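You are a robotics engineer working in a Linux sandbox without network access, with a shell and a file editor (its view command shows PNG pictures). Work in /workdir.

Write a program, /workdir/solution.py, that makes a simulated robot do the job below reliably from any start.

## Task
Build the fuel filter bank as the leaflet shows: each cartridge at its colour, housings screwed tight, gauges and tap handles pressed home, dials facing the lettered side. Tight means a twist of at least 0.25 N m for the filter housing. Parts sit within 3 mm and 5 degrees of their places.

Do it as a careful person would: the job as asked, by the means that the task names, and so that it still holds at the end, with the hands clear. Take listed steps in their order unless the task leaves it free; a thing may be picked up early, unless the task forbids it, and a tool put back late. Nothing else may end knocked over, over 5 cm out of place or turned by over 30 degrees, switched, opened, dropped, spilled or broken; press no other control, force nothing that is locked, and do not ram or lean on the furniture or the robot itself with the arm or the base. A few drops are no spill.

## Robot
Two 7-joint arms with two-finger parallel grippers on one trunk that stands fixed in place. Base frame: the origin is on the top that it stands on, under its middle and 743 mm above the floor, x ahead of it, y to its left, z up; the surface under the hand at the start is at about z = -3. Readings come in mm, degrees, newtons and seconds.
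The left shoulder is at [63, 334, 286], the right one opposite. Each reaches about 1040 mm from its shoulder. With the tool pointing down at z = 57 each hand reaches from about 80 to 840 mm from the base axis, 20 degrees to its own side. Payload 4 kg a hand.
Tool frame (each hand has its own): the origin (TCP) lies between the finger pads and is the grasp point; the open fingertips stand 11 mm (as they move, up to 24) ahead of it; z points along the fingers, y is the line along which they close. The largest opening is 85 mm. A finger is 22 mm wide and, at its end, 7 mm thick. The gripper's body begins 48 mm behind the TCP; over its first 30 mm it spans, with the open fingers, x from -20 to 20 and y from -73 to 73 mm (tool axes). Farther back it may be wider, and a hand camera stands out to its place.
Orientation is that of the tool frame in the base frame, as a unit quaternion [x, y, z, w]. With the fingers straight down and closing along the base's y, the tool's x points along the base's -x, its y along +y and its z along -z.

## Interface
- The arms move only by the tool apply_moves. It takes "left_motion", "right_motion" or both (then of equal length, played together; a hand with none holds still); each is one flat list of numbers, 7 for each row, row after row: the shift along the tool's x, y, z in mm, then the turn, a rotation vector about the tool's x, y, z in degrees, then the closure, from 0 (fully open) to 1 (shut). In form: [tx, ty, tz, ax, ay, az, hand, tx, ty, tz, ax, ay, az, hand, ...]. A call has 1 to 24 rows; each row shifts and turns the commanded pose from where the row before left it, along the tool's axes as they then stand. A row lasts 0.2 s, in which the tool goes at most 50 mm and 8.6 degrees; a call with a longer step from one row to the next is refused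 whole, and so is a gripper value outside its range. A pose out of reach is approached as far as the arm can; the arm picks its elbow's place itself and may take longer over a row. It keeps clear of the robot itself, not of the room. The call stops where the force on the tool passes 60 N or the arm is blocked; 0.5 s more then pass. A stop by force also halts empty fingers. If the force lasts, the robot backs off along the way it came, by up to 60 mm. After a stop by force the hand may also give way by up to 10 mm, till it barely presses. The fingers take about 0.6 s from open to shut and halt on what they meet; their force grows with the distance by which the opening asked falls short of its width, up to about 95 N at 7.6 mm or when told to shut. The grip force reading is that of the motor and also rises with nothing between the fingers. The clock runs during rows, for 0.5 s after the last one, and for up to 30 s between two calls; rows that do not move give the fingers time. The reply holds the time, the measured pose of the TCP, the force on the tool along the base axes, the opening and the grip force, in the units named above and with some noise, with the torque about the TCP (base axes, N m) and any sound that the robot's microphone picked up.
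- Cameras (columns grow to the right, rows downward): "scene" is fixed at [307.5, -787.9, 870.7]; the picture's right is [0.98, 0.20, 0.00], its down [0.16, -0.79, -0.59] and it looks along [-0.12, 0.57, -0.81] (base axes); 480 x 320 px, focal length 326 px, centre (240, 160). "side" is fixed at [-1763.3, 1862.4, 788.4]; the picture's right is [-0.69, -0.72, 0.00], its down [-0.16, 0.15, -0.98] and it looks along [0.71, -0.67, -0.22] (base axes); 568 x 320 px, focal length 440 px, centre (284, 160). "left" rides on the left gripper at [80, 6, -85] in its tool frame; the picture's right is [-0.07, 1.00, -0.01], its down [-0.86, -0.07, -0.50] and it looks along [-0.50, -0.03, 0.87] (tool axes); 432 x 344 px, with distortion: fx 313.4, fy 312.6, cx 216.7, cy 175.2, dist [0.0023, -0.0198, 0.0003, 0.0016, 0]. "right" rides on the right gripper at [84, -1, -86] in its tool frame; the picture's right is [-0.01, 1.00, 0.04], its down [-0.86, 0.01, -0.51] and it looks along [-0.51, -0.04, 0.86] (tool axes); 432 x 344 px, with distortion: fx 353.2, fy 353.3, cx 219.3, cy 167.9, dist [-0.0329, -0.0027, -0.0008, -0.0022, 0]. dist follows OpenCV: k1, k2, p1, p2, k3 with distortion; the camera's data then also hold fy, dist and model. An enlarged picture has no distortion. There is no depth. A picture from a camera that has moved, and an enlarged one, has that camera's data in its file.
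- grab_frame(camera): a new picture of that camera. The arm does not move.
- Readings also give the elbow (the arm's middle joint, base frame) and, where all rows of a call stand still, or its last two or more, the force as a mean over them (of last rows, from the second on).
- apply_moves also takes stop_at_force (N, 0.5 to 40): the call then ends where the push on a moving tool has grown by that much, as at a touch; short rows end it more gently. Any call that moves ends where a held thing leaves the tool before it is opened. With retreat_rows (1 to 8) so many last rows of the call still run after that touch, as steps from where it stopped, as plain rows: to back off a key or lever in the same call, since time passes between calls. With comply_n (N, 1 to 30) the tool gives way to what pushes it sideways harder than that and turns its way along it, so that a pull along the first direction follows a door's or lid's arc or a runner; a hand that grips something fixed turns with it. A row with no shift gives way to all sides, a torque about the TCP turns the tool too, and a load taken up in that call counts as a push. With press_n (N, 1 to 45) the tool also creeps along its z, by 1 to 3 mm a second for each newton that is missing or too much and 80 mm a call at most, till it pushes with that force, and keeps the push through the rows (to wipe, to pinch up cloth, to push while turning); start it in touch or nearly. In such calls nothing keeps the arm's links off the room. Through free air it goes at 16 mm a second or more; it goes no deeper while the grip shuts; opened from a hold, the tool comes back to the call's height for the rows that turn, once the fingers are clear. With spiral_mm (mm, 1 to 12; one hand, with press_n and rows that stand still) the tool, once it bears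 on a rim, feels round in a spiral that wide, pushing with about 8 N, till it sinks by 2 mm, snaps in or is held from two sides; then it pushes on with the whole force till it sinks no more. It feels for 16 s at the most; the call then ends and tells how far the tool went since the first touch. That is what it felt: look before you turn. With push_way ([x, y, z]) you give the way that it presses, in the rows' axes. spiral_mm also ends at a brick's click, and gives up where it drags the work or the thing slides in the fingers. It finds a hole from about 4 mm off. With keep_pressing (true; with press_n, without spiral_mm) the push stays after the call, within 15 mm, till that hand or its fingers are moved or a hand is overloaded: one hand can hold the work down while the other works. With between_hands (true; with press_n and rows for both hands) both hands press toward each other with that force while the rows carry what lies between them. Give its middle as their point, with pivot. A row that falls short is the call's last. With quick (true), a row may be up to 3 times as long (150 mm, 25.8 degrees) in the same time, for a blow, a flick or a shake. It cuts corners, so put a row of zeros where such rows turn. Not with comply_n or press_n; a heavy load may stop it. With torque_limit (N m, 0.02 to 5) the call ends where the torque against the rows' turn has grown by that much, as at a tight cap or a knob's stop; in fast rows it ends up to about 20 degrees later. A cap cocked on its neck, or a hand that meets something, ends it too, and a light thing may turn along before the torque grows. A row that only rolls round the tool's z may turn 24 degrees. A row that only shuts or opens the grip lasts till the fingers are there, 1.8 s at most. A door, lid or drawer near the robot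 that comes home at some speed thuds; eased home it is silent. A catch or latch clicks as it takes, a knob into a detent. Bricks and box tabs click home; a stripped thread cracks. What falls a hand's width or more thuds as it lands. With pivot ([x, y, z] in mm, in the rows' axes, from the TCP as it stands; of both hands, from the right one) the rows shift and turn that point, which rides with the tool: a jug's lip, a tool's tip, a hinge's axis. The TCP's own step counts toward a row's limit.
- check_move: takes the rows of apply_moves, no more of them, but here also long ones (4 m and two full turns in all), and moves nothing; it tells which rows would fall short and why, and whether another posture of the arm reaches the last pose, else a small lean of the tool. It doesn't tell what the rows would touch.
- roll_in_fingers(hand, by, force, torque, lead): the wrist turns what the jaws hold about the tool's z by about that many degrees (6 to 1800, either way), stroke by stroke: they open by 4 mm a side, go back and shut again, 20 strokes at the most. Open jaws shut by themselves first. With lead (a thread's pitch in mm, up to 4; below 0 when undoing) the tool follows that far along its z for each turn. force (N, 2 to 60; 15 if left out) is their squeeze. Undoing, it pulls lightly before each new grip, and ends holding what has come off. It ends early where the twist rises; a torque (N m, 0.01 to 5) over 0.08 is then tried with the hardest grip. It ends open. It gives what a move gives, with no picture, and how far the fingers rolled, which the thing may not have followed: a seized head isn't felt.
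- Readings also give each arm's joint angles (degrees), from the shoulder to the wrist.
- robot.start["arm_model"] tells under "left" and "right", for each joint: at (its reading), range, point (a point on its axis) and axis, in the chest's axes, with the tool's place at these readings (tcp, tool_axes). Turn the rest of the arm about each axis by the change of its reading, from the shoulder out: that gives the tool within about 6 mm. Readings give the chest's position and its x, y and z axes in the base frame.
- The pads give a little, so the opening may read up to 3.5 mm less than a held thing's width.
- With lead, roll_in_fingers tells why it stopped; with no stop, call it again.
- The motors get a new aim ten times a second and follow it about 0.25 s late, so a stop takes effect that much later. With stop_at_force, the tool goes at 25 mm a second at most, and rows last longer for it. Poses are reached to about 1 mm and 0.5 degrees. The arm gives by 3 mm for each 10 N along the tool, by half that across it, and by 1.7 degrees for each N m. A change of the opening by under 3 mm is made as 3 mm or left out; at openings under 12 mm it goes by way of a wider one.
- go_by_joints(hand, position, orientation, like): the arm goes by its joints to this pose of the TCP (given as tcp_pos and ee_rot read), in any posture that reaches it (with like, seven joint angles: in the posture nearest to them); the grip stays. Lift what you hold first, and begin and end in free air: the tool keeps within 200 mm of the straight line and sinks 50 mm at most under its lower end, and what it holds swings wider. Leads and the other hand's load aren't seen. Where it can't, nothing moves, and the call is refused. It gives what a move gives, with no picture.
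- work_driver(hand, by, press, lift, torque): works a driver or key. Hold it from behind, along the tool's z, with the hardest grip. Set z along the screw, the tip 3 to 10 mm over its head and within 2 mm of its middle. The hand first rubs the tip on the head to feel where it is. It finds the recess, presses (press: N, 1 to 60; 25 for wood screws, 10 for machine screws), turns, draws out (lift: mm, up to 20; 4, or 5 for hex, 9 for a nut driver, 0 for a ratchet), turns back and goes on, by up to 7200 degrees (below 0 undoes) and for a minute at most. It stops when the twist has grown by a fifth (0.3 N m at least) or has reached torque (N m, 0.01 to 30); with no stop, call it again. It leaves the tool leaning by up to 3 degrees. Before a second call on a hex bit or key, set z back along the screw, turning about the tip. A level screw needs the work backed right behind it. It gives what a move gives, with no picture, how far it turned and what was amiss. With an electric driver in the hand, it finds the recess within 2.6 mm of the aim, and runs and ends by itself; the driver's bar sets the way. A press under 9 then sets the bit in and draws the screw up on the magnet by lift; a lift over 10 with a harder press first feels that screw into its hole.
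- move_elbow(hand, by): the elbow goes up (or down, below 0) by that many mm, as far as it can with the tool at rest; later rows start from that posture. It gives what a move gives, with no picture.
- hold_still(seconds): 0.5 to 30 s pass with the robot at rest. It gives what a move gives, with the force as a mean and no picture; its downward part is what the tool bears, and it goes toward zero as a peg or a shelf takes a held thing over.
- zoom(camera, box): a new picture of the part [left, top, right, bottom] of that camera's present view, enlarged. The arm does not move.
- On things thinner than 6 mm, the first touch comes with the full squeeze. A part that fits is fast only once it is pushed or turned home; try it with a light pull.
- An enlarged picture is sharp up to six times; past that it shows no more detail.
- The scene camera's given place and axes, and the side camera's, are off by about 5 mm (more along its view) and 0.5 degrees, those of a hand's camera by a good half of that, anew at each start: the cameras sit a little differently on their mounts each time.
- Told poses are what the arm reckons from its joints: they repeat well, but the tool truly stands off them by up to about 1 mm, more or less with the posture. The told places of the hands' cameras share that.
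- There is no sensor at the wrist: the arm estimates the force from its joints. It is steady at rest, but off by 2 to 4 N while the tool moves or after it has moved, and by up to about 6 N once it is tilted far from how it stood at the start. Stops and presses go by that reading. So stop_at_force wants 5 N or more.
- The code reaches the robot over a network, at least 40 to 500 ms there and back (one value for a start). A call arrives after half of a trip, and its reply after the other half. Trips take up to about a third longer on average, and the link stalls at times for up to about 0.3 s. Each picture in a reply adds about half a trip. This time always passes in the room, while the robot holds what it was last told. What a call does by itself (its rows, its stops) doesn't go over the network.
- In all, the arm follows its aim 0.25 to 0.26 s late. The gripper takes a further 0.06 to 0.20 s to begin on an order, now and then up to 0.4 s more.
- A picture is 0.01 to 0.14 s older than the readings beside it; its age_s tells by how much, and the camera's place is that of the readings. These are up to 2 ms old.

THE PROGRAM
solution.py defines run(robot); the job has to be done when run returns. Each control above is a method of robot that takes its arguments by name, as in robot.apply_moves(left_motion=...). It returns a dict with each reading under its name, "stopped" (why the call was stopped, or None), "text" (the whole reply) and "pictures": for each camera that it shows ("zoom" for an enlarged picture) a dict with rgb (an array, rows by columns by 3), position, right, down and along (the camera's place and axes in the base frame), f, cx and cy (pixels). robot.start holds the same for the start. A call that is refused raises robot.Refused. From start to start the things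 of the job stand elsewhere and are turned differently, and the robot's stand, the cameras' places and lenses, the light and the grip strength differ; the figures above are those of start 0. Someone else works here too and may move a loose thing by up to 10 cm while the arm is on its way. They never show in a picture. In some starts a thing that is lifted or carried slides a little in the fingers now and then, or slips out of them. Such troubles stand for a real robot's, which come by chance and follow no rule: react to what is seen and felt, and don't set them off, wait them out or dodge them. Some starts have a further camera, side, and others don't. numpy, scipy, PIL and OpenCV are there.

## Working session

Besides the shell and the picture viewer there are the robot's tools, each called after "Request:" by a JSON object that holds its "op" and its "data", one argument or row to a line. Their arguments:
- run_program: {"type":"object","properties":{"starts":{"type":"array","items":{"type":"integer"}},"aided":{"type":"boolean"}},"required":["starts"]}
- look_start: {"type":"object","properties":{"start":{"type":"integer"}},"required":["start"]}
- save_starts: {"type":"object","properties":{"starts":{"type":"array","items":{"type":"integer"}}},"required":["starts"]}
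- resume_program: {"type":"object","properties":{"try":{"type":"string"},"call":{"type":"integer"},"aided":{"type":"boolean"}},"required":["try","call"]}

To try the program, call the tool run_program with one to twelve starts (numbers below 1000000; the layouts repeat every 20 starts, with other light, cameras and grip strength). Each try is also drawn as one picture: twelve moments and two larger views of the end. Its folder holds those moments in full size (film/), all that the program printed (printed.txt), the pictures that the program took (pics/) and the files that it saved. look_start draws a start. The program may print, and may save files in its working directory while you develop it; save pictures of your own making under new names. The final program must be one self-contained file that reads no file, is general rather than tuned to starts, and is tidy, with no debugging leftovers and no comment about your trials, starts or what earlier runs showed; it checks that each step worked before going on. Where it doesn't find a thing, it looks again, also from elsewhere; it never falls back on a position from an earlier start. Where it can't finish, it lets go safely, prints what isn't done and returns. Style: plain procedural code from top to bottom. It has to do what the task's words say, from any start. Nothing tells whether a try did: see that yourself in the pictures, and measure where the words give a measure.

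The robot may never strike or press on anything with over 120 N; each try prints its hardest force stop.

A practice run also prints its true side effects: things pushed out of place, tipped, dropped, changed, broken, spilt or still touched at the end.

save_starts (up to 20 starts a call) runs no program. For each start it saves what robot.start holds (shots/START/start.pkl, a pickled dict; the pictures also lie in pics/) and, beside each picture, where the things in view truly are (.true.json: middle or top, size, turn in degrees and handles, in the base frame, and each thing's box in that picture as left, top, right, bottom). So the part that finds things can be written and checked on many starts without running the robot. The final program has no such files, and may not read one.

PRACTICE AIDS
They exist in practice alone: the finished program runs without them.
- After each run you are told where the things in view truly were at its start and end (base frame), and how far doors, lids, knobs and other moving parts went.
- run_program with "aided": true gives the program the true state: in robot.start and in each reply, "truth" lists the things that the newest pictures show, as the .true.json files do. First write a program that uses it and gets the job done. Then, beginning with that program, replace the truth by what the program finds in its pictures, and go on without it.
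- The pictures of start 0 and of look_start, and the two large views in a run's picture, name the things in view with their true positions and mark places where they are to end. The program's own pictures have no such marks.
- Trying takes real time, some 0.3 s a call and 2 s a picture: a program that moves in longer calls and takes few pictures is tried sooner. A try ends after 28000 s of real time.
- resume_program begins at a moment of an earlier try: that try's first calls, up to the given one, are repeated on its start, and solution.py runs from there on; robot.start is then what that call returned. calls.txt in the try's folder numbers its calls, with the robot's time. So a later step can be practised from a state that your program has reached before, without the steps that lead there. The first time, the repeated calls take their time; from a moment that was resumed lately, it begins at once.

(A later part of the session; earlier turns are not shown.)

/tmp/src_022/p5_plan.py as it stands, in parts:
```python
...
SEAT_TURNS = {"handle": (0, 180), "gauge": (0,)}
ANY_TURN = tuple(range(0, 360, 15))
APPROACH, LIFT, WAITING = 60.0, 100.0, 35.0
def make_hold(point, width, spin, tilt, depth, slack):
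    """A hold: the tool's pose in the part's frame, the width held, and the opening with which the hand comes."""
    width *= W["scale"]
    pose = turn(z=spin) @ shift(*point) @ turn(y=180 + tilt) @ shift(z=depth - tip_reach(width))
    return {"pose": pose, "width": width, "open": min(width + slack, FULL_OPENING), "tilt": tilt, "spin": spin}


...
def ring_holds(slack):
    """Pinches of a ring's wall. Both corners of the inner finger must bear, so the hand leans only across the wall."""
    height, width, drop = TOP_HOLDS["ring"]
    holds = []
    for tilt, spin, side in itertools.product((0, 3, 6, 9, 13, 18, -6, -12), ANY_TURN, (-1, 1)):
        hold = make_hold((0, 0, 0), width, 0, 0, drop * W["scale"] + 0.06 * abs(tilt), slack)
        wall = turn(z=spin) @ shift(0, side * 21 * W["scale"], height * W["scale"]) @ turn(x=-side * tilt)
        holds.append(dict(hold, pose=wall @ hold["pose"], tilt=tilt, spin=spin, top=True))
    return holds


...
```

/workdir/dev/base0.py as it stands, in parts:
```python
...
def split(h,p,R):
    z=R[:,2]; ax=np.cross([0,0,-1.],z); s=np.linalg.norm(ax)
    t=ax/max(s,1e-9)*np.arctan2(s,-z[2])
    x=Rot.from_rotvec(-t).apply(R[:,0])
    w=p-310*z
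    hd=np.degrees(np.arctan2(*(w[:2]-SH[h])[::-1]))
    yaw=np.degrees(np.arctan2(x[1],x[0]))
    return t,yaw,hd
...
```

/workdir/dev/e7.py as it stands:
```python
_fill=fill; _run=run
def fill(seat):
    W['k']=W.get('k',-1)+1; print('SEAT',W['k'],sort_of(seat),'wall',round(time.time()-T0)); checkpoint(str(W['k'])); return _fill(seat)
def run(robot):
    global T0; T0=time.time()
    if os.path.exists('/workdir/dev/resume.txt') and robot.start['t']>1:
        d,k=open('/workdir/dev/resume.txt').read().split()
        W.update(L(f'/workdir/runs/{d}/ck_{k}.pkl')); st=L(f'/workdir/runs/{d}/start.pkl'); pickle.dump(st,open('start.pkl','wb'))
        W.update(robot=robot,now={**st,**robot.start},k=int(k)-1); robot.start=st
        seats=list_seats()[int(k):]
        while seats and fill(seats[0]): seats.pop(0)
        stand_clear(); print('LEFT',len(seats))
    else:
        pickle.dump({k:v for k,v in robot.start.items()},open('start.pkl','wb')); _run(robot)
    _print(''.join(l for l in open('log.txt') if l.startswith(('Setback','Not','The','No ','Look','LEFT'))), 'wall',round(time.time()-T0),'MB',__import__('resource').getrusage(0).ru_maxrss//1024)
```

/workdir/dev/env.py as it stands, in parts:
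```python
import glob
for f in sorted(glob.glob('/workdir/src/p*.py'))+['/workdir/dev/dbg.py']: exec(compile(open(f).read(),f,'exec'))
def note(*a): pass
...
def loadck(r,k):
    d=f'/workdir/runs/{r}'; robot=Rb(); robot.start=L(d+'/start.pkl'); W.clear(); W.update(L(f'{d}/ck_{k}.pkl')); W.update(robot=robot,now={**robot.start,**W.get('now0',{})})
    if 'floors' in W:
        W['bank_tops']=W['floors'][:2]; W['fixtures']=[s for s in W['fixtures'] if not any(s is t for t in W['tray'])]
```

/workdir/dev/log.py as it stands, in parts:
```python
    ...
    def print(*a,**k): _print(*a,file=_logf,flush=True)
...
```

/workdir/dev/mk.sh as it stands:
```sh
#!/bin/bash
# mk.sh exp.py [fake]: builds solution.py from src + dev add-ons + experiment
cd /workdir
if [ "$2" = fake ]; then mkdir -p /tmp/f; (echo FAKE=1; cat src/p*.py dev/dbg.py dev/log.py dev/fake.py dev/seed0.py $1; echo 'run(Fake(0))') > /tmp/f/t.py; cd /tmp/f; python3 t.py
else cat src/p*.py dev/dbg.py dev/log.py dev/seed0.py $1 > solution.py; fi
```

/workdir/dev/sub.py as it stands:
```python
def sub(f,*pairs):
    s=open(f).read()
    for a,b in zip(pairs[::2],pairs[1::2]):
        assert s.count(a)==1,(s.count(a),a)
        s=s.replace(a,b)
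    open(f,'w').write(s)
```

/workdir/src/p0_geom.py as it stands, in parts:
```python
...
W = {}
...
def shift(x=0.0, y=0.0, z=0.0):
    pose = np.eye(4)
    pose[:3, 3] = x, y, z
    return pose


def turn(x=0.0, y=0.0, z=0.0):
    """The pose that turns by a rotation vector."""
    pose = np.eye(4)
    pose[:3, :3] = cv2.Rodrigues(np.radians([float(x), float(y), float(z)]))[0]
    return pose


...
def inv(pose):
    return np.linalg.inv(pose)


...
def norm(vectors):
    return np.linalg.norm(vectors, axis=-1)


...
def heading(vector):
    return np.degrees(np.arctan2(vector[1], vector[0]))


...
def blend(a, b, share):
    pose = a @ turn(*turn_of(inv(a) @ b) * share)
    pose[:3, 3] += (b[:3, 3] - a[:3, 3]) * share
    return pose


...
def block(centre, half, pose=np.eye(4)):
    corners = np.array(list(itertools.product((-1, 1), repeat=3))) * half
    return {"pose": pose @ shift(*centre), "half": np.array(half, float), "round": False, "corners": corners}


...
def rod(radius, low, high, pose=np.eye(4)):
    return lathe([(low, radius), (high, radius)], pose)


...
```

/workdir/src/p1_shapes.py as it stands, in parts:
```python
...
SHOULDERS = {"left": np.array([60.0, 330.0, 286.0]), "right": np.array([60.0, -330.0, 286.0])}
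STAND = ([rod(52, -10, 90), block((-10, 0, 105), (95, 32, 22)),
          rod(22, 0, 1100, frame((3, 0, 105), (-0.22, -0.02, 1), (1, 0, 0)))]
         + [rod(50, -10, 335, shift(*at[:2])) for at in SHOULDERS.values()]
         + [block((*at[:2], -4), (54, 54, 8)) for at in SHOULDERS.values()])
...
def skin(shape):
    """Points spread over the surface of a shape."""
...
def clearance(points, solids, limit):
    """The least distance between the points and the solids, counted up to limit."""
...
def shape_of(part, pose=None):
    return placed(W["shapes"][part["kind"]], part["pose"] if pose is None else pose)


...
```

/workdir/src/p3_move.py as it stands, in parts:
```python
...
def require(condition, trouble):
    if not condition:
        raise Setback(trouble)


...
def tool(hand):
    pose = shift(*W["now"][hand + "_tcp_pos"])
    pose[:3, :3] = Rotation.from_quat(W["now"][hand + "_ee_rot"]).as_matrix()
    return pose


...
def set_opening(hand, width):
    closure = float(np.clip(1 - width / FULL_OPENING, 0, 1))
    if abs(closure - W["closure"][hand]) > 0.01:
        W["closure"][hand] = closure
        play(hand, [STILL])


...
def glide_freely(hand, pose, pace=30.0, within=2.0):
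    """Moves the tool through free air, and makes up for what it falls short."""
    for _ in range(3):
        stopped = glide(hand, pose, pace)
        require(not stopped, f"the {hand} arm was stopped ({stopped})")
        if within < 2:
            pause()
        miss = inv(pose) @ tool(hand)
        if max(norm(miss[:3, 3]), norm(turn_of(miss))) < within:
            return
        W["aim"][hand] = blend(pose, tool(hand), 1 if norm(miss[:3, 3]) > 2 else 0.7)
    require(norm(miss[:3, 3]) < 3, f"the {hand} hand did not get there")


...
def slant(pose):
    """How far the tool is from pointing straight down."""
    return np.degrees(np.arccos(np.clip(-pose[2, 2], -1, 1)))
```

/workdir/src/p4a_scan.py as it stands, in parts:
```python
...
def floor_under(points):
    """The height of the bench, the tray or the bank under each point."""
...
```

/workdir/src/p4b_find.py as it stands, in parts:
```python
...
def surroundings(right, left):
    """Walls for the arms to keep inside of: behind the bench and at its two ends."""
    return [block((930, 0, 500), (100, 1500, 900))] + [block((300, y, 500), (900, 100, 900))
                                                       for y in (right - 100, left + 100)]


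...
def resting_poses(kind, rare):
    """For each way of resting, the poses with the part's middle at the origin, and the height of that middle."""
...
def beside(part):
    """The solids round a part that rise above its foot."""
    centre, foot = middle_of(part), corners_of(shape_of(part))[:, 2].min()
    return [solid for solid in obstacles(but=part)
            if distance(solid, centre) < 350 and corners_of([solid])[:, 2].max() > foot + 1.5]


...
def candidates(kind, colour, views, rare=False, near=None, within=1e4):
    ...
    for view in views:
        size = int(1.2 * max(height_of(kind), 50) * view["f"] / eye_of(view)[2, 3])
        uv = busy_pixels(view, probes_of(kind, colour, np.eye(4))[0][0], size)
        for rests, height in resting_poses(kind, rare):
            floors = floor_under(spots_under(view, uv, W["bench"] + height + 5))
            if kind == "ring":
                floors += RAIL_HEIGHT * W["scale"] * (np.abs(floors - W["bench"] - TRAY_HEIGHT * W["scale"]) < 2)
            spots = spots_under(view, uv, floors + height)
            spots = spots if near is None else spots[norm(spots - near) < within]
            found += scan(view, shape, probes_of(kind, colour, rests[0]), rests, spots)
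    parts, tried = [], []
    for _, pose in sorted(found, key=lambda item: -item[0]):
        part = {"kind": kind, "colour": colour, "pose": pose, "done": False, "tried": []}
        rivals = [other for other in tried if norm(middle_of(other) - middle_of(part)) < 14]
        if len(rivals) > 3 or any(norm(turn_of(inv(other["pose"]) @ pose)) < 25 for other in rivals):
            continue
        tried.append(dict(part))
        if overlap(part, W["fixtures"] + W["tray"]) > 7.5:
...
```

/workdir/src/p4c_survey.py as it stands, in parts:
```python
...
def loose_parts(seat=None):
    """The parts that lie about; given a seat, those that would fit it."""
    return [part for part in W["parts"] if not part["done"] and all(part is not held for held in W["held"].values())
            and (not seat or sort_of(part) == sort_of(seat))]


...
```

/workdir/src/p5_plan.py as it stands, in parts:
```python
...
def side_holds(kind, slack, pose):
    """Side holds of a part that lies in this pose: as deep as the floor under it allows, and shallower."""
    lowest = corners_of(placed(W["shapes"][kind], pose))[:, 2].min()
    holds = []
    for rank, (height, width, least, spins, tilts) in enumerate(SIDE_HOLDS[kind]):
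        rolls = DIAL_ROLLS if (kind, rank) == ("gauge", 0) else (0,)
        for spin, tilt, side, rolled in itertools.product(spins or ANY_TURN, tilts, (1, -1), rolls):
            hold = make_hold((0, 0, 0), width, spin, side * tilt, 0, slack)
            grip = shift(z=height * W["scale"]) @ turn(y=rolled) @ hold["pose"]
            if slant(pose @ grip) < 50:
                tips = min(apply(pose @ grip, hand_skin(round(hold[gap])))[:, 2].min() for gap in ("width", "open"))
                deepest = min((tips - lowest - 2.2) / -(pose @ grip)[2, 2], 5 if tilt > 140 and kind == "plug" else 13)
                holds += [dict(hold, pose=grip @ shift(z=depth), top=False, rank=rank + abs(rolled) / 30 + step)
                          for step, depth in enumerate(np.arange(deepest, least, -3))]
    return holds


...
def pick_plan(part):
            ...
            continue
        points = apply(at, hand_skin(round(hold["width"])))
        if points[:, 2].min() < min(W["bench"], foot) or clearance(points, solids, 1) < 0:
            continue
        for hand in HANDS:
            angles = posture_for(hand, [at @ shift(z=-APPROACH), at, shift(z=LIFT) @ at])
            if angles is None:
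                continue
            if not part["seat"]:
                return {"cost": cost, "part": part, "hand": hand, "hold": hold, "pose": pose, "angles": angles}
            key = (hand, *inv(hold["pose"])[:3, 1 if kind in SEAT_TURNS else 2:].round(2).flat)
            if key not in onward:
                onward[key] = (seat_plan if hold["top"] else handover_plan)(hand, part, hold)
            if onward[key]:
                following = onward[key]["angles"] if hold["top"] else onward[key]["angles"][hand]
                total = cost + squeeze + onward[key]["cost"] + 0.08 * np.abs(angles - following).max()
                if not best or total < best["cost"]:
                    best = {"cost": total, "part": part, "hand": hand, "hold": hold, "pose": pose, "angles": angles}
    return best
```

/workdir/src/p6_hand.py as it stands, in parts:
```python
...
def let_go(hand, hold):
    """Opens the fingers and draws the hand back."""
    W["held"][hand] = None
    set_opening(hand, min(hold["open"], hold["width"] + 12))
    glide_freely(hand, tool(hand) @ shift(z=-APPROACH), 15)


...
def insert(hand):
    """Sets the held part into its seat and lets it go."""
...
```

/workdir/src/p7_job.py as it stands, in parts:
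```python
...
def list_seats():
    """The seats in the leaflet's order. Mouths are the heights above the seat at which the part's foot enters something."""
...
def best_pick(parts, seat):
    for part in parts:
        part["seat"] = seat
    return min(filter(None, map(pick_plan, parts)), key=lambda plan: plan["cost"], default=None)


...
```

View /tmp/m.png

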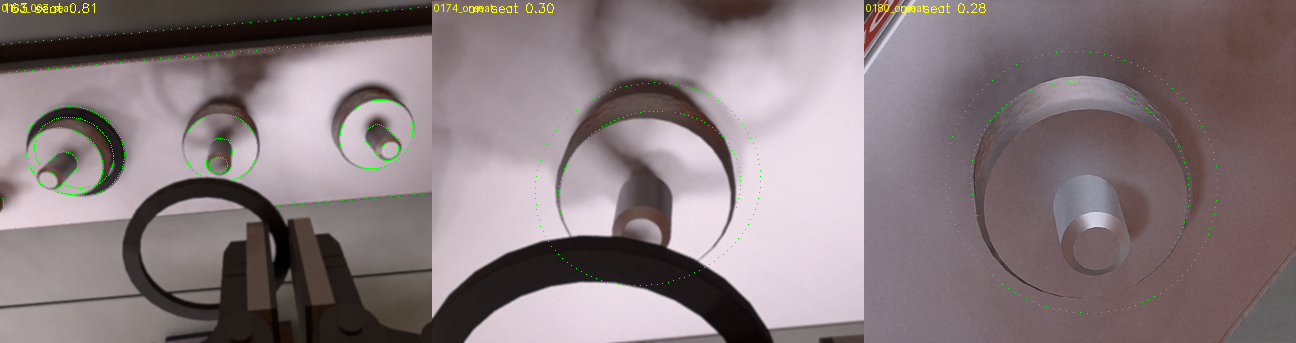

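```bash
cd /workdir; cat > /tmp/ed.py <<'EOF'
import sys; sys.path.insert(0,'/workdir/dev')
from sub import sub
sub('src/p4b_find.py','block((930, 0, 500)','block((840, 0, 500)',
'''            spots = spots if near is None else spots[norm(spots - near) < within]
''','''            spots = spots[(np.abs(spots[:, :2] - (330, W["bank"][1, 3])) < (380, 730)).all(1)]
            spots = spots if near is None else spots[norm(spots - near) < within]
''')
sub('src/p1_shapes.py','''STAND = ([rod(52, -10, 90), block((-10, 0, 105), (95, 32, 22)),
          rod(22, 0, 1100,''','''STAND = ([rod(57, -10, 90), block((-10, 0, 105), (100, 37, 27)),
          rod(27, 0, 1100,''','rod(50, -10, 335','rod(57, -10, 335')
sub('src/p5_plan.py','''            if slant(pose @ grip) < 50:
''','''            if slant(pose @ grip) < 50:
                grip = grip @ shift(5 * (pose @ grip)[2, 0])
''','''            if not part["seat"]:
                return {"cost": cost, "part": part, "hand": hand, "hold": hold, "pose": pose, "angles": angles}
            key = (hand, *inv(hold["pose"])[:3, 1 if kind in SEAT_TURNS else 2:].round(2).flat)
            if key not in onward:
                onward[key] = (seat_plan if hold["top"] else handover_plan)(hand, part, hold)
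            if onward[key]:
                following = onward[key]["angles"] if hold["top"] else onward[key]["angles"][hand]
                total = cost + squeeze + onward[key]["cost"] + 0.08 * np.abs(angles - following).max()
                if not best or total < best["cost"]:
                    best = {"cost": total, "part": part, "hand": hand, "hold": hold, "pose": pose, "angles": angles}
''','''            total = least + squeeze
            if part["seat"]:
                key = (hand, *inv(hold["pose"])[:3, 1 if kind in SEAT_TURNS else 2:].round(2).flat)
                if key not in onward:
                    onward[key] = (seat_plan if hold["top"] else handover_plan)(hand, part, hold)
                if not onward[key]:
                    continue
                following = onward[key]["angles"] if hold["top"] else onward[key]["angles"][hand]
                total = cost + squeeze + onward[key]["cost"] + 0.08 * np.abs(angles - following).max()
            if not best or total < best["cost"]:
                best = {"cost": total, "part": part, "hand": hand, "hold": hold, "pose": pose, "angles": angles}
''')
sub('src/p3_move.py','''            return
        W["aim"][hand] = blend(pose, tool(hand), 1 if''','''            return
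        require(norm(W["now"][hand + "_ft_force"]) < 14, f"the {hand} hand touches something")
        W["aim"][hand] = blend(pose, tool(hand), 1 if''')
sub('src/p6_hand.py','''    """Opens the fingers and draws the hand back."""
    W["held"][hand] = None
    set_opening(hand, min(hold["open"], hold["width"] + 12))
    glide_freely(hand, tool(hand) @ shift(z=-APPROACH), 15)
''','''    """Opens the fingers and draws the hand back. They open further once they are out of a ring, which may cling."""
    part, W["held"][hand] = W["held"][hand], None
    set_opening(hand, min(hold["open"], hold["width"] + 12))
    start = tool(hand)
    if part and part["kind"] == "ring":
        glide_freely(hand, start @ shift(z=-7), 4)
        set_opening(hand, 30)
    glide_freely(hand, start @ shift(z=-APPROACH), 15)
''')
EOF
python3 /tmp/ed.py; cat > dev/t_mc.py <<'EOF'
# random-pose plan feasibility: t_mc.py run seatindex n
exec(open('/workdir/dev/env.py').read())
rng=np.random.default_rng(int(os.environ.get('S',0)))
r=sys.argv[1]
for k in map(int,sys.argv[2].split(',')):
    loadck(r,k); seat=list_seats()[k]; part=loose_parts(seat)[0]; kind=part['kind']; res=[]; t=time.time()
    rests=list(resting_poses(kind,int(os.environ.get('RARE',0))))
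    while len(res)<int(sys.argv[3]):
        j=rng.integers(len(rests)); poses,h=rests[j]
        xy=np.array([rng.uniform(110,570),W['bank'][1,3]+rng.uniform(-520,520),0])
        part['pose']=shift(*xy[:2],floor_under(xy[None])[0]+h)@turn(z=rng.uniform(0,360))@poses[0]; part['tried']=[]
        if clearance(skin(shape_of(part)),beside(part),20)<12 or min(norm(xy[:2]-s[:2]) for s in SHOULDERS.values())<88: continue
        p=best_pick([part],seat); q=p or best_pick([part],None); res.append((bool(p),bool(q)))
        if not q: print('  NONE',kind,j,xy.round(),round(heading(part['pose'][:3,2])),'gap',round(clearance(skin(shape_of(part)),beside(part),99)),'col',round(min(norm(xy[:2]-s[:2]) for s in SHOULDERS.values())),flush=True)
    print(kind,np.mean(res,0),round(time.time()-t),flush=True)
EOF
cat > /tmp/t.py <<'EOF'
exec(open('/workdir/dev/env.py').read())
loadck('023_start23',15)
seat=list_seats()[15]; p=best_pick(loose_parts(seat),seat); print(p and (p['hand'],p['cost'],p['hold']))
EOF
python3 /tmp/t.py; timeout 500 python3 dev/t_mc.py 023_start25 15,17,9 60 > /tmp/a.txt & timeout 500 python3 dev/t_mc.py 023_start25 12,6,3,0 60; wait; cat /tmp/a.txt
```

```text
('left', np.float64(154.36919356804245), {'pose': array([[-0.  ,  1.  , -0.  ,  0.  ],
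       [-0.71, -0.  , -0.71, 17.01],
       [-0.71,  0.  ,  0.71,  4.94],
       [ 0.  ,  0.  ,  0.  ,  1.  ]]), 'width': np.float64(42.25555136891607), 'open': np.float64(58.25555136891607), 'tilt': -135, 'spin': 270, 'top': False, 'rank': 0.0})
housing [1. 1.] 23
cartridge [1. 1.] 30
tube [1. 1.] 35
  NONE ring 0 [ 160. -475.    0.] 0 gap 31 col 176
  NONE ring 0 [ 171. -521.    0.] 0 gap 76 col 221
  NONE ring 0 [257. 424.   0.] 0 gap 35 col 218
  NONE ring 0 [ 115. -471.    0.] 0 gap 41 col 152
  NONE ring 0 [ 111. -445.    0.] 0 gap 27 col 126
  NONE ring 0 [197. 405.   0.] 0 gap 58 col 156
  NONE ring 0 [224. 418.   0.] 0 gap 52 col 187
  NONE ring 0 [157. 369.   0.] 0 gap 19 col 104
  NONE ring 0 [267. 406.   0.] 0 gap 23 col 220
  NONE ring 0 [112. 235.   0.] 0 gap 16 col 108
  NONE ring 0 [231. 463.   0.] 0 gap 18 col 217
  NONE ring 0 [155. 360.   0.] 0 gap 17 col 100
  NONE ring 0 [163. 452.   0.] 0 gap 17 col 159
ring [0.78 0.78] 45
  NONE handle 0 [143.  -6.   0.] 0 gap 51 col 335
  NONE handle 2 [144. -31.   0.] 64 gap 31 col 311
handle [0.95 0.97] 22
gauge [1. 1.] 133
plug [1. 1.] 26
```

```bash
cd /workdir; cat > /tmp/ed.py <<'EOF'
import sys; sys.path.insert(0,'/workdir/dev')
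from sub import sub
sub('src/p5_plan.py','''    for tilt, spin, side in itertools.product((0, 3, 6, 9, 13, 18, -6, -12), ANY_TURN, (-1, 1)):
        hold = make_hold((0, 0, 0), width, 0, 0, drop * W["scale"] + 0.06 * abs(tilt), slack)
''','''    on_rails = [(tilt, 0.06 * abs(tilt)) for tilt in (0, 3, 6, 9, 13, 18, -6, -12)]
    on_floor = [(tilt, -0.18 * abs(tilt)) for tilt in (4, 7, -7)]
    for (tilt, deeper), spin, side in itertools.product(on_rails + on_floor, ANY_TURN, (-1, 1)):
        hold = make_hold((0, 0, 0), width, 0, 0, drop * W["scale"] + deeper, slack)
''')
EOF
python3 /tmp/ed.py; timeout 500 python3 dev/t_mc.py 023_start25 0 50 | tail -1; bash dev/mk.sh dev/e7.py; cp -r src /tmp/src_024
```

```text
ring [1. 1.] 20
```

Request:
{"op": "run_program", "data": {
  "starts": [23,27,29,31,33,34,35,36,37]
}}

```text
start 23: the program ran to its end; ended at 2430 s after 1049 calls; force stops 0; side effects: none; picture: runs/024_start23/film.png
truly, at the start (base frame, mm): seal ring middle [236.0, -324.0, 11.0], turned -81.0 degrees; core tube middle [399.0, -303.0, 34.0], turned 139.0 degrees; coarse cartridge middle [390.0, 392.0, 25.0], turned 29.0 degrees; end plug middle [132.0, -145.0, 5.0], turned 83.0 degrees; seal ring middle [252.0, -391.0, 11.0], turned -57.0 degrees; core tube middle [407.0, -348.0, 34.0], turned -94.0 degrees; medium cartridge middle [173.0, 311.0, 25.0], turned -95.0 degrees; end plug middle [398.0, -76.0, 5.0], turned 147.0 degrees; seal ring middle [256.0, -458.0, 11.0], turned 115.0 degrees; core tube middle [428.0, -450.0, 34.0], turned -172.0 degrees; fine cartridge middle [208.0, 201.0, 25.0], turned -21.0 degrees; end plug middle [225.0, -241.0, 5.0], turned -130.0 degrees; filter housing middle [276.0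, 453.0, 16.0], turned -6.0 degrees; filter housing middle [406.0, 310.0, 16.0], turned -25.0 degrees; filter housing middle [474.0, 167.0, 16.0], turned 101.0 degrees; pressure gauge middle [337.0, -394.0, 11.0], turned 176.0 degrees
truly, at the end (base frame, mm): seal ring middle [286.0, 26.0, 28.0], turned -87.0 degrees; core tube middle [286.0, 26.0, 73.0], turned 160.0 degrees; coarse cartridge middle [286.0, 25.0, 73.0], turned -92.0 degrees; seal ring middle [275.0, -126.0, 28.0], turned -69.0 degrees; core tube middle [280.0, -50.0, 73.0], turned 26.0 degrees; medium cartridge middle [279.0, -50.0, 73.0], turned -78.0 degrees; end plug middle [286.0, 25.0, 107.0], turned 142.0 degrees; seal ring middle [280.0, -50.0, 28.0], turned -154.0 degrees; core tube middle [275.0, -126.0, 73.0], turned -45.0 degrees; fine cartridge middle [275.0, -126.0, 73.0], turned 4.0 degrees; end plug middle [275.0, -127.0, 107.0], turned -82.0 degrees; filter housing middle [275.0, -126.0, 79.0], turned 22.0 degrees; filter housing middle [280.0, -50.0, 79.0], turned 5.0 degrees; filter housing middle [286.0, 26.0, 79.0], turned 5.0 degrees; pressure gauge middle [295.0, -184.0, 60.0], turned -93.0 degrees; red tap handle middle [266.0, 84.0, 50.0], turned -94.0 degrees
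The filter bank is built.
 wall 3139 MB 364

start 27: the program ran to its end; ended at 2104 s after 992 calls; force stops 0; side effects: none; picture: runs/024_start27/film.png
truly, at the start (base frame, mm): seal ring middle [191.0, -311.0, 21.0], turned -77.0 degrees; core tube middle [386.0, -273.0, 47.0], turned -178.0 degrees; coarse cartridge middle [235.0, 350.0, 36.0], turned -157.0 degrees; end plug middle [158.0, -254.0, 14.0], turned 69.0 degrees; seal ring middle [219.0, -382.0, 21.0], turned -67.0 degrees; core tube middle [421.0, -327.0, 47.0], turned -35.0 degrees; medium cartridge middle [340.0, 239.0, 36.0], turned -108.0 degrees; end plug middle [209.0, -106.0, 14.0], turned -133.0 degrees; seal ring middle [244.0, -465.0, 21.0], turned -52.0 degrees; core tube middle [410.0, -404.0, 47.0], turned 23.0 degrees; fine cartridge middle [329.0, 319.0, 36.0], turned -46.0 degrees; end plug middle [410.0, -165.0, 14.0], turned 152.0 degrees; filter housing middle [225.0, 483.0, 26.0], turned -82.0 degrees; filter housing middle [447.0, 436.0, 26.0], turned -146.0 degrees; filter housing middle [418.0, 129.0, 26.0], turned 44.0 degrees; pressure gauge middle [560.0, -278.0, 10.0], turned 137.0 degrees
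truly, at the end (base frame, mm): seal ring middle [283.0, 89.0, 39.0], turned -87.0 degrees; core tube middle [283.0, 89.0, 90.0], turned -77.0 degrees; coarse cartridge middle [284.0, 89.0, 90.0], turned -120.0 degrees; end plug middle [299.0, -80.0, 128.0], turned 53.0 degrees; seal ring middle [299.0, -79.0, 39.0], turned -70.0 degrees; core tube middle [291.0, 5.0, 90.0], turned 42.0 degrees; medium cartridge middle [291.0, 5.0, 90.0], turned 177.0 degrees; end plug middle [284.0, 89.0, 128.0], turned -76.0 degrees; seal ring middle [291.0, 6.0, 39.0], turned 49.0 degrees; core tube middle [299.0, -80.0, 90.0], turned 42.0 degrees; fine cartridge middle [300.0, -80.0, 90.0], turned 6.0 degrees; end plug middle [292.0, 5.0, 128.0], turned -119.0 degrees; filter housing middle [299.0, -80.0, 96.0], turned 106.0 degrees; filter housing middle [291.0, 5.0, 96.0], turned 124.0 degrees; filter housing middle [283.0, 89.0, 96.0], turned 127.0 degrees; pressure gauge middle [304.0, 155.0, 75.0], turned -84.0 degrees
The filter bank is built.
 wall 2677 MB 341

start 29: the program ran to its end; ended at 2142 s after 985 calls; force stops 0; side effects: none; picture: runs/024_start29/film.png
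truly, at the start (base frame, mm): seal ring middle [251.0, -248.0, 11.0], turned 82.0 degrees; core tube middle [407.0, -296.0, 34.0], turned 134.0 degrees; coarse cartridge middle [238.0, 532.0, 25.0], turned 3.0 degrees; end plug middle [124.0, -139.0, 5.0], turned 158.0 degrees; seal ring middle [234.0, -314.0, 11.0], turned -96.0 degrees; core tube middle [405.0, -371.0, 34.0], turned 21.0 degrees; medium cartridge middle [315.0, 244.0, 25.0], turned -162.0 degrees; end plug middle [185.0, -129.0, 5.0], turned 148.0 degrees; seal ring middle [213.0, -381.0, 11.0], turned -95.0 degrees; core tube middle [360.0, -411.0, 34.0], turned -137.0 degrees; fine cartridge middle [178.0, 242.0, 25.0], turned -11.0 degrees; end plug middle [327.0, -185.0, 5.0], turned -61.0 degrees; filter housing middle [361.0, 402.0, 16.0], turned 88.0 degrees; filter housing middle [467.0, 301.0, 16.0], turned 9.0 degrees; filter housing middle [416.0, 233.0, 42.0], turned -98.0 degrees; pressure gauge middle [408.0, -210.0, 2.0], turned -128.0 degrees
truly, at the end (base frame, mm): seal ring middle [265.0, 91.0, 28.0], turned 144.0 degrees; core tube middle [265.0, 91.0, 73.0], turned -174.0 degrees; coarse cartridge middle [265.0, 90.0, 73.0], turned -101.0 degrees; end plug middle [254.0, -61.0, 107.0], turned -136.0 degrees; seal ring middle [259.0, 16.0, 28.0], turned -116.0 degrees; core tube middle [259.0, 16.0, 73.0], turned 88.0 degrees; medium cartridge middle [259.0, 16.0, 73.0], turned -158.0 degrees; end plug middle [265.0, 90.0, 107.0], turned 137.0 degrees; seal ring middle [254.0, -61.0, 28.0], turned -111.0 degrees; core tube middle [254.0, -60.0, 73.0], turned -75.0 degrees; fine cartridge middle [254.0, -60.0, 73.0], turned 6.0 degrees; end plug middle [260.0, 16.0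, 107.0], turned -5.0 degrees; filter housing middle [259.0, 16.0, 78.0], turned -173.0 degrees; filter housing middle [254.0, -60.0, 78.0], turned -174.0 degrees; filter housing middle [265.0, 91.0, 78.0], turned 84.0 degrees; pressure gauge middle [293.0, 146.0, 59.0], turned -93.0 degrees
The filter bank is built.
 wall 2882 MB 333

start 31: the program ran to its end; ended at 2295 s after 1089 calls; force stops 0; side effects: none; picture: runs/024_start31/film.png
truly, at the start (base frame, mm): seal ring middle [109.0, -652.0, 13.0], turned -56.0 degrees; core tube middle [253.0, -553.0, 38.0], turned -125.0 degrees; coarse cartridge middle [398.0, -213.0, 28.0], turned -132.0 degrees; end plug middle [327.0, -302.0, 7.0], turned 66.0 degrees; seal ring middle [137.0, -724.0, 13.0], turned -76.0 degrees; core tube middle [319.0, -645.0, 38.0], turned 137.0 degrees; medium cartridge middle [271.0, 130.0, 28.0], turned 37.0 degrees; end plug middle [223.0, -538.0, 7.0], turned 33.0 degrees; seal ring middle [171.0, -787.0, 13.0], turned 94.0 degrees; core tube middle [329.0, -726.0, 38.0], turned 177.0 degrees; fine cartridge middle [236.0, 1.0, 28.0], turned -34.0 degrees; end plug middle [429.0, -832.0, 7.0], turned -97.0 degrees; filter housing middle [435.0, 118.0, 19.0], turned 21.0 degrees; filter housing middle [386.0, 17.0, 19.0], turned 178.0 degrees; filter housing middle [439.0, -92.0, 19.0], turned 17.0 degrees; pressure gauge middle [490.0, -654.0, 3.0], turned 157.0 degrees
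truly, at the end (base frame, mm): seal ring middle [262.0, -261.0, 31.0], turned 104.0 degrees; coarse cartridge middle [262.0, -260.0, 79.0], turned -126.0 degrees; end plug middle [266.0, -422.0, 115.0], turned 73.0 degrees; seal ring middle [265.0, -422.0, 31.0], turned -66.0 degrees; medium cartridge middle [263.0, -342.0, 79.0], turned 39.0 degrees; end plug middle [264.0, -342.0, 115.0], turned 105.0 degrees; seal ring middle [264.0, -342.0, 31.0], turned -169.0 degrees; fine cartridge middle [265.0, -422.0, 79.0], turned -45.0 degrees; end plug middle [262.0, -260.0, 115.0], turned -94.0 degrees; filter housing middle [263.0, -341.0, 85.0], turned 28.0 degrees; filter housing middle [262.0, -260.0, 85.0], turned 29.0 degrees; filter housing middle [265.0, -422.0, 85.0], turned -2.0 degrees; pressure gauge middle [292.0, -481.0, 65.0], turned -90.0 degrees; red tap handle middle [235.0, -201.0, 54.0], turned -89.0 degrees; pressure gauge middle [286.0, -200.0, 65.0], turned -90.0 degrees; green tap handle middle [240.0, -482.0, 54.0], turned -89.0 degrees
Setback with a ring: no hand reaches the top of the ring.
Setback with a handle: the left arm has no clear way.
Setback with a handle: the left arm has no clear way.
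Setback with a gauge: the right hand missed the gauge.
Setback with a gauge: a part is no longer where it was.
The filter bank is built.
 wall 2912 MB 357

start 33: the program ran to its end; ended at 1794 s after 857 calls; force stops 0; side effects: none; picture: runs/024_start33/film.png
truly, at the start (base frame, mm): seal ring middle [235.0, -239.0, 12.0], turned -88.0 degrees; core tube middle [414.0, -253.0, 35.0], turned -92.0 degrees; coarse cartridge middle [176.0, 146.0, 26.0], turned -87.0 degrees; end plug middle [178.0, -25.0, 6.0], turned 102.0 degrees; seal ring middle [230.0, -303.0, 12.0], turned 87.0 degrees; core tube middle [422.0, -314.0, 35.0], turned 5.0 degrees; medium cartridge middle [378.0, 212.0, 26.0], turned 118.0 degrees; end plug middle [154.0, -404.0, 6.0], turned -154.0 degrees; seal ring middle [221.0, -379.0, 12.0], turned 61.0 degrees; core tube middle [405.0, -370.0, 35.0], turned -128.0 degrees; fine cartridge middle [270.0, 312.0, 26.0], turned -72.0 degrees; end plug middle [136.0, -181.0, 6.0], turned 126.0 degrees; filter housing middle [441.0, 402.0, 17.0], turned -149.0 degrees; filter housing middle [423.0, 277.0, 17.0], turned -64.0 degrees; filter housing middle [409.0, 126.0, 17.0], turned -131.0 degrees; pressure gauge middle [359.0, -317.0, 12.0], turned -125.0 degrees
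truly, at the end (base frame, mm): coarse cartridge middle [275.0, 71.0, 75.0], turned -53.0 degrees; end plug middle [277.0, -6.0, 109.0], turned 164.0 degrees; medium cartridge middle [276.0, -6.0, 75.0], turned 73.0 degrees; fine cartridge middle [278.0, -82.0, 75.0], turned -49.0 degrees; end plug middle [275.0, 71.0, 109.0], turned -143.0 degrees; filter housing middle [274.0, 71.0, 80.0], turned 146.0 degrees; filter housing middle [276.0, -5.0, 80.0], turned 145.0 degrees; filter housing middle [278.0, -82.0, 80.0], turned 131.0 degrees; pressure gauge middle [359.0, -317.0, 12.0], turned -125.0 degrees; red tap handle middle [249.0, 128.0, 51.0], turned 91.0 degrees; pressure gauge middle [514.0, -442.0, 3.0], turned -132.0 degrees; green tap handle middle [150.0, 261.0, 1.0], turned -41.0 degrees; filter parts board middle [313.0, -314.0, 6.0], turned -96.0 degrees
Not done: green handle, gauge, gauge.
 wall 2421 MB 332

start 34: the program ran to its end; ended at 2906 s after 1184 calls; force stops 0; side effects: none; picture: runs/024_start34/film.png
truly, at the start (base frame, mm): seal ring middle [298.0, -382.0, 13.0], turned -86.0 degrees; core tube middle [510.0, -373.0, 39.0], turned -1.0 degrees; coarse cartridge middle [196.0, 161.0, 28.0], turned -61.0 degrees; end plug middle [156.0, -351.0, 6.0], turned 101.0 degrees; seal ring middle [303.0, -460.0, 13.0], turned 88.0 degrees; core tube middle [486.0, -440.0, 39.0], turned -1.0 degrees; medium cartridge middle [191.0, -8.0, 28.0], turned 159.0 degrees; end plug middle [368.0, -151.0, 6.0], turned -6.0 degrees; seal ring middle [312.0, -540.0, 13.0], turned -90.0 degrees; core tube middle [516.0, -538.0, 39.0], turned 101.0 degrees; fine cartridge middle [286.0, 381.0, 28.0], turned 81.0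 degrees; end plug middle [497.0, -327.0, 16.0], turned 74.0 degrees; filter housing middle [420.0, 325.0, 18.0], turned -23.0 degrees; filter housing middle [363.0, 188.0, 18.0], turned -38.0 degrees; filter housing middle [364.0, 36.0, 18.0], turned 86.0 degrees; pressure gauge middle [545.0, -367.0, 5.0], turned 129.0 degrees
truly, at the end (base frame, mm): seal ring middle [274.0, -9.0, 31.0], turned -65.0 degrees; core tube middle [274.0, -9.0, 82.0], turned 2.0 degrees; coarse cartridge middle [274.0, -9.0, 82.0], turned -33.0 degrees; end plug middle [283.0, -179.0, 120.0], turned 108.0 degrees; seal ring middle [279.0, -95.0, 31.0], turned -139.0 degrees; core tube middle [279.0, -94.0, 82.0], turned 112.0 degrees; medium cartridge middle [279.0, -94.0, 82.0], turned -157.0 degrees; end plug middle [274.0, -9.0, 120.0], turned -51.0 degrees; seal ring middle [283.0, -179.0, 31.0], turned 77.0 degrees; core tube middle [283.0, -179.0, 82.0], turned -125.0 degrees; fine cartridge middle [283.0, -179.0, 82.0], turned 75.0 degrees; end plug middle [279.0, -94.0, 120.0], turned -171.0 degrees; filter housing middle [279.0, -94.0, 88.0], turned 54.0 degrees; filter housing middle [274.0, -9.0, 88.0], turned 56.0 degrees; filter housing middle [283.0, -179.0, 88.0], turned 17.0 degrees; pressure gauge middle [313.0, -241.0, 67.0], turned -88.0 degrees
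Looking again: the bank's labels cannot be read.
Setback with a cartridge: the right arm was stopped (stopped in row 5 (right hand): the held thing left the tool; the commanded pose is now the measured one).
Setback with a handle: the right arm was stopped (stopped (right hand): the held thing left the tool; the commanded pose is now the measured one).
The filter bank is built.
 wall 3765 MB 639

start 35: the program ran to its end; ended at 919 s after 406 calls; force stops 0; side effects: none; picture: runs/024_start35/film.png
truly, at the start (base frame, mm): seal ring middle [233.0, -377.0, 16.0], turned 103.0 degrees; core tube middle [440.0, -327.0, 41.0], turned -21.0 degrees; coarse cartridge middle [305.0, 131.0, 31.0], turned 57.0 degrees; end plug middle [354.0, -549.0, 19.0], turned -177.0 degrees; seal ring middle [252.0, -455.0, 16.0], turned -63.0 degrees; core tube middle [446.0, -382.0, 41.0], turned -92.0 degrees; medium cartridge middle [410.0, 211.0, 31.0], turned 178.0 degrees; end plug middle [208.0, -353.0, 19.0], turned 97.0 degrees; seal ring middle [272.0, -527.0, 16.0], turned 99.0 degrees; core tube middle [461.0, -482.0, 41.0], turned -92.0 degrees; fine cartridge middle [284.0, 208.0, 31.0], turned 72.0 degrees; end plug middle [513.0, -378.0, 9.0], turned 34.0 degrees; filter housing middle [467.0, 371.0, 21.0], turned -115.0 degrees; filter housing middle [590.0, 249.0, 21.0], turned 155.0 degrees; filter housing middle [411.0, 84.0, 21.0], turned -131.0 degrees; pressure gauge middle [481.0, -284.0, 5.0], turned 59.0 degrees
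truly, at the end (base frame, mm): seal ring middle [233.0, -377.0, 16.0], turned 103.0 degrees; core tube middle [440.0, -327.0, 41.0], turned -21.0 degrees; coarse cartridge middle [425.0, -56.0, 31.0], turned 114.0 degrees; seal ring middle [252.0, -455.0, 16.0], turned -63.0 degrees; core tube middle [446.0, -382.0, 41.0], turned -92.0 degrees; medium cartridge middle [410.0, 211.0, 31.0], turned 178.0 degrees; end plug middle [208.0, -353.0, 19.0], turned 97.0 degrees; seal ring middle [284.0, 1.0, 44.0], turned -37.0 degrees; core tube middle [461.0, -482.0, 41.0], turned -92.0 degrees; fine cartridge middle [284.0, 208.0, 31.0], turned 72.0 degrees; end plug middle [513.0, -378.0, 9.0], turned 34.0 degrees; filter housing middle [467.0, 371.0, 21.0], turned -115.0 degrees; filter housing middle [590.0, 249.0, 21.0], turned 155.0 degrees; filter housing middle [411.0, 84.0, 21.0], turned -131.0 degrees; pressure gauge middle [481.0, -284.0, 5.0], turned 59.0 degrees; red tap handle middle [146.0, 300.0, 3.0], turned 119.0 degrees
Setback with a ring: the ring is not home.
Setback with a ring: the ring is not home.
Setback with a ring: the ring is not home.
Setback with a ring: the ring is not on its seat.
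Not done: ring, ring, ring, tube, tube, tube, yellow cartridge, red cartridge, blue cartridge, plug, plug, plug, housing, housing, housing, red handle, green handle, gauge, gauge.
 wall 1356 MB 367

start 36: the program ran to its end; ended at 3468 s after 1382 calls; force stops 0; side effects: none; picture: runs/024_start36/film.png
truly, at the start (base frame, mm): seal ring middle [196.0, -299.0, 11.0], turned 82.0 degrees; core tube middle [372.0, -313.0, 35.0], turned -30.0 degrees; coarse cartridge middle [250.0, 362.0, 25.0], turned -51.0 degrees; end plug middle [180.0, -65.0, 5.0], turned 49.0 degrees; seal ring middle [197.0, -368.0, 11.0], turned 84.0 degrees; core tube middle [384.0, -369.0, 35.0], turned 106.0 degrees; medium cartridge middle [384.0, 303.0, 25.0], turned -89.0 degrees; end plug middle [221.0, -157.0, 5.0], turned -110.0 degrees; seal ring middle [197.0, -446.0, 11.0], turned 102.0 degrees; core tube middle [379.0, -421.0, 35.0], turned 18.0 degrees; fine cartridge middle [210.0, 141.0, 25.0], turned 48.0 degrees; end plug middle [428.0, -172.0, 5.0], turned -89.0 degrees; filter housing middle [459.0, 464.0, 16.0], turned -34.0 degrees; filter housing middle [500.0, 238.0, 16.0], turned 70.0 degrees; filter housing middle [376.0, 241.0, 16.0], turned 157.0 degrees; pressure gauge middle [345.0, -384.0, 11.0], turned -171.0 degrees
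truly, at the end (base frame, mm): seal ring middle [288.0, 63.0, 28.0], turned 166.0 degrees; core tube middle [288.0, 64.0, 75.0], turned 74.0 degrees; coarse cartridge middle [288.0, 64.0, 75.0], turned -5.0 degrees; end plug middle [289.0, 64.0, 111.0], turned -3.0 degrees; seal ring middle [287.0, -16.0, 28.0], turned 84.0 degrees; core tube middle [285.0, -94.0, 75.0], turned -155.0 degrees; medium cartridge middle [287.0, -16.0, 75.0], turned 170.0 degrees; end plug middle [287.0, -15.0, 111.0], turned 74.0 degrees; seal ring middle [285.0, -94.0, 28.0], turned 99.0 degrees; core tube middle [287.0, -15.0, 75.0], turned 145.0 degrees; fine cartridge middle [285.0, -95.0, 75.0], turned 64.0 degrees; end plug middle [145.0, -10.0, 5.0], turned 122.0 degrees; filter housing middle [459.0, 464.0, 16.0], turned -34.0 degrees; filter housing middle [500.0, 238.0, 16.0], turned 70.0 degrees; filter housing middle [376.0, 241.0, 16.0], turned 157.0 degrees; pressure gauge middle [345.0, -383.0, 11.0], turned -171.0 degrees
Looking again: the bank's labels cannot be read.
Setback with a tube: the left hand missed the plug.
Setback with a tube: a part is no longer where it was.
Setback with a tube: a part is no longer where it was.
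Setback with a plug: the plug does not go into its seat.
Setback with a plug: the plug is not clearly seen in the fingers.
Setback with a plug: the plug does not go into its seat.
Setback with a plug: the plug does not go into its seat.
Setback with a plug: the plug does not go into its seat.
Setback with a plug: the plug does not go into its seat.
Setback with a plug: the plug does not go into its seat.
Setback with a plug: the left arm was stopped (stopped (left hand): the held thing left the tool; the commanded pose is now the measured one).
Setback with a plug: a part is no longer where it was.
Setback with a plug: a part is no longer where it was.
Not done: plug, housing, housing, housing, red handle, green handle, gauge, gauge.
 wall 4617 MB 746

start 37: the program ran to its end; ended at 2400 s after 1107 calls; force stops 0; side effects: none; picture: runs/024_start37/film.png
truly, at the start (base frame, mm): seal ring middle [241.0, -339.0, 12.0], turned 79.0 degrees; core tube middle [395.0, -351.0, 36.0], turned -138.0 degrees; coarse cartridge middle [352.0, 367.0, 26.0], turned -146.0 degrees; end plug middle [205.0, -577.0, 6.0], turned 125.0 degrees; seal ring middle [233.0, -413.0, 12.0], turned -102.0 degrees; core tube middle [418.0, -389.0, 36.0], turned -70.0 degrees; medium cartridge middle [441.0, 222.0, 26.0], turned 124.0 degrees; end plug middle [322.0, -396.0, 16.0], turned 11.0 degrees; seal ring middle [232.0, -486.0, 12.0], turned 90.0 degrees; core tube middle [434.0, -476.0, 36.0], turned -173.0 degrees; fine cartridge middle [300.0, 111.0, 26.0], turned -135.0 degrees; end plug middle [142.0, -431.0, 6.0], turned 77.0 degrees; filter housing middle [469.0, 348.0, 17.0], turned 6.0 degrees; filter housing middle [573.0, 229.0, 17.0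], turned -173.0 degrees; filter housing middle [443.0, 57.0, 17.0], turned 10.0 degrees; pressure gauge middle [455.0, -422.0, 8.0], turned 100.0 degrees
truly, at the end (base frame, mm): seal ring middle [286.0, -14.0, 29.0], turned 63.0 degrees; core tube middle [286.0, -14.0, 77.0], turned -85.0 degrees; coarse cartridge middle [287.0, -14.0, 77.0], turned 176.0 degrees; end plug middle [282.0, -94.0, 112.0], turned 0.0 degrees; seal ring middle [278.0, -173.0, 29.0], turned -106.0 degrees; core tube middle [282.0, -94.0, 77.0], turned -40.0 degrees; medium cartridge middle [283.0, -94.0, 77.0], turned 70.0 degrees; end plug middle [286.0, -14.0, 113.0], turned 163.0 degrees; seal ring middle [282.0, -94.0, 29.0], turned -164.0 degrees; core tube middle [278.0, -173.0, 77.0], turned -39.0 degrees; fine cartridge middle [278.0, -174.0, 77.0], turned 141.0 degrees; end plug middle [278.0, -173.0, 113.0], turned 101.0 degrees; filter housing middle [282.0, -94.0, 83.0], turned 168.0 degrees; filter housing middle [286.0, -14.0, 83.0], turned -8.0 degrees; filter housing middle [278.0, -173.0, 83.0], turned -12.0 degrees; pressure gauge middle [300.0, -234.0, 63.0], turned -94.0 degrees
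The filter bank is built.
 wall 3203 MB 563
```

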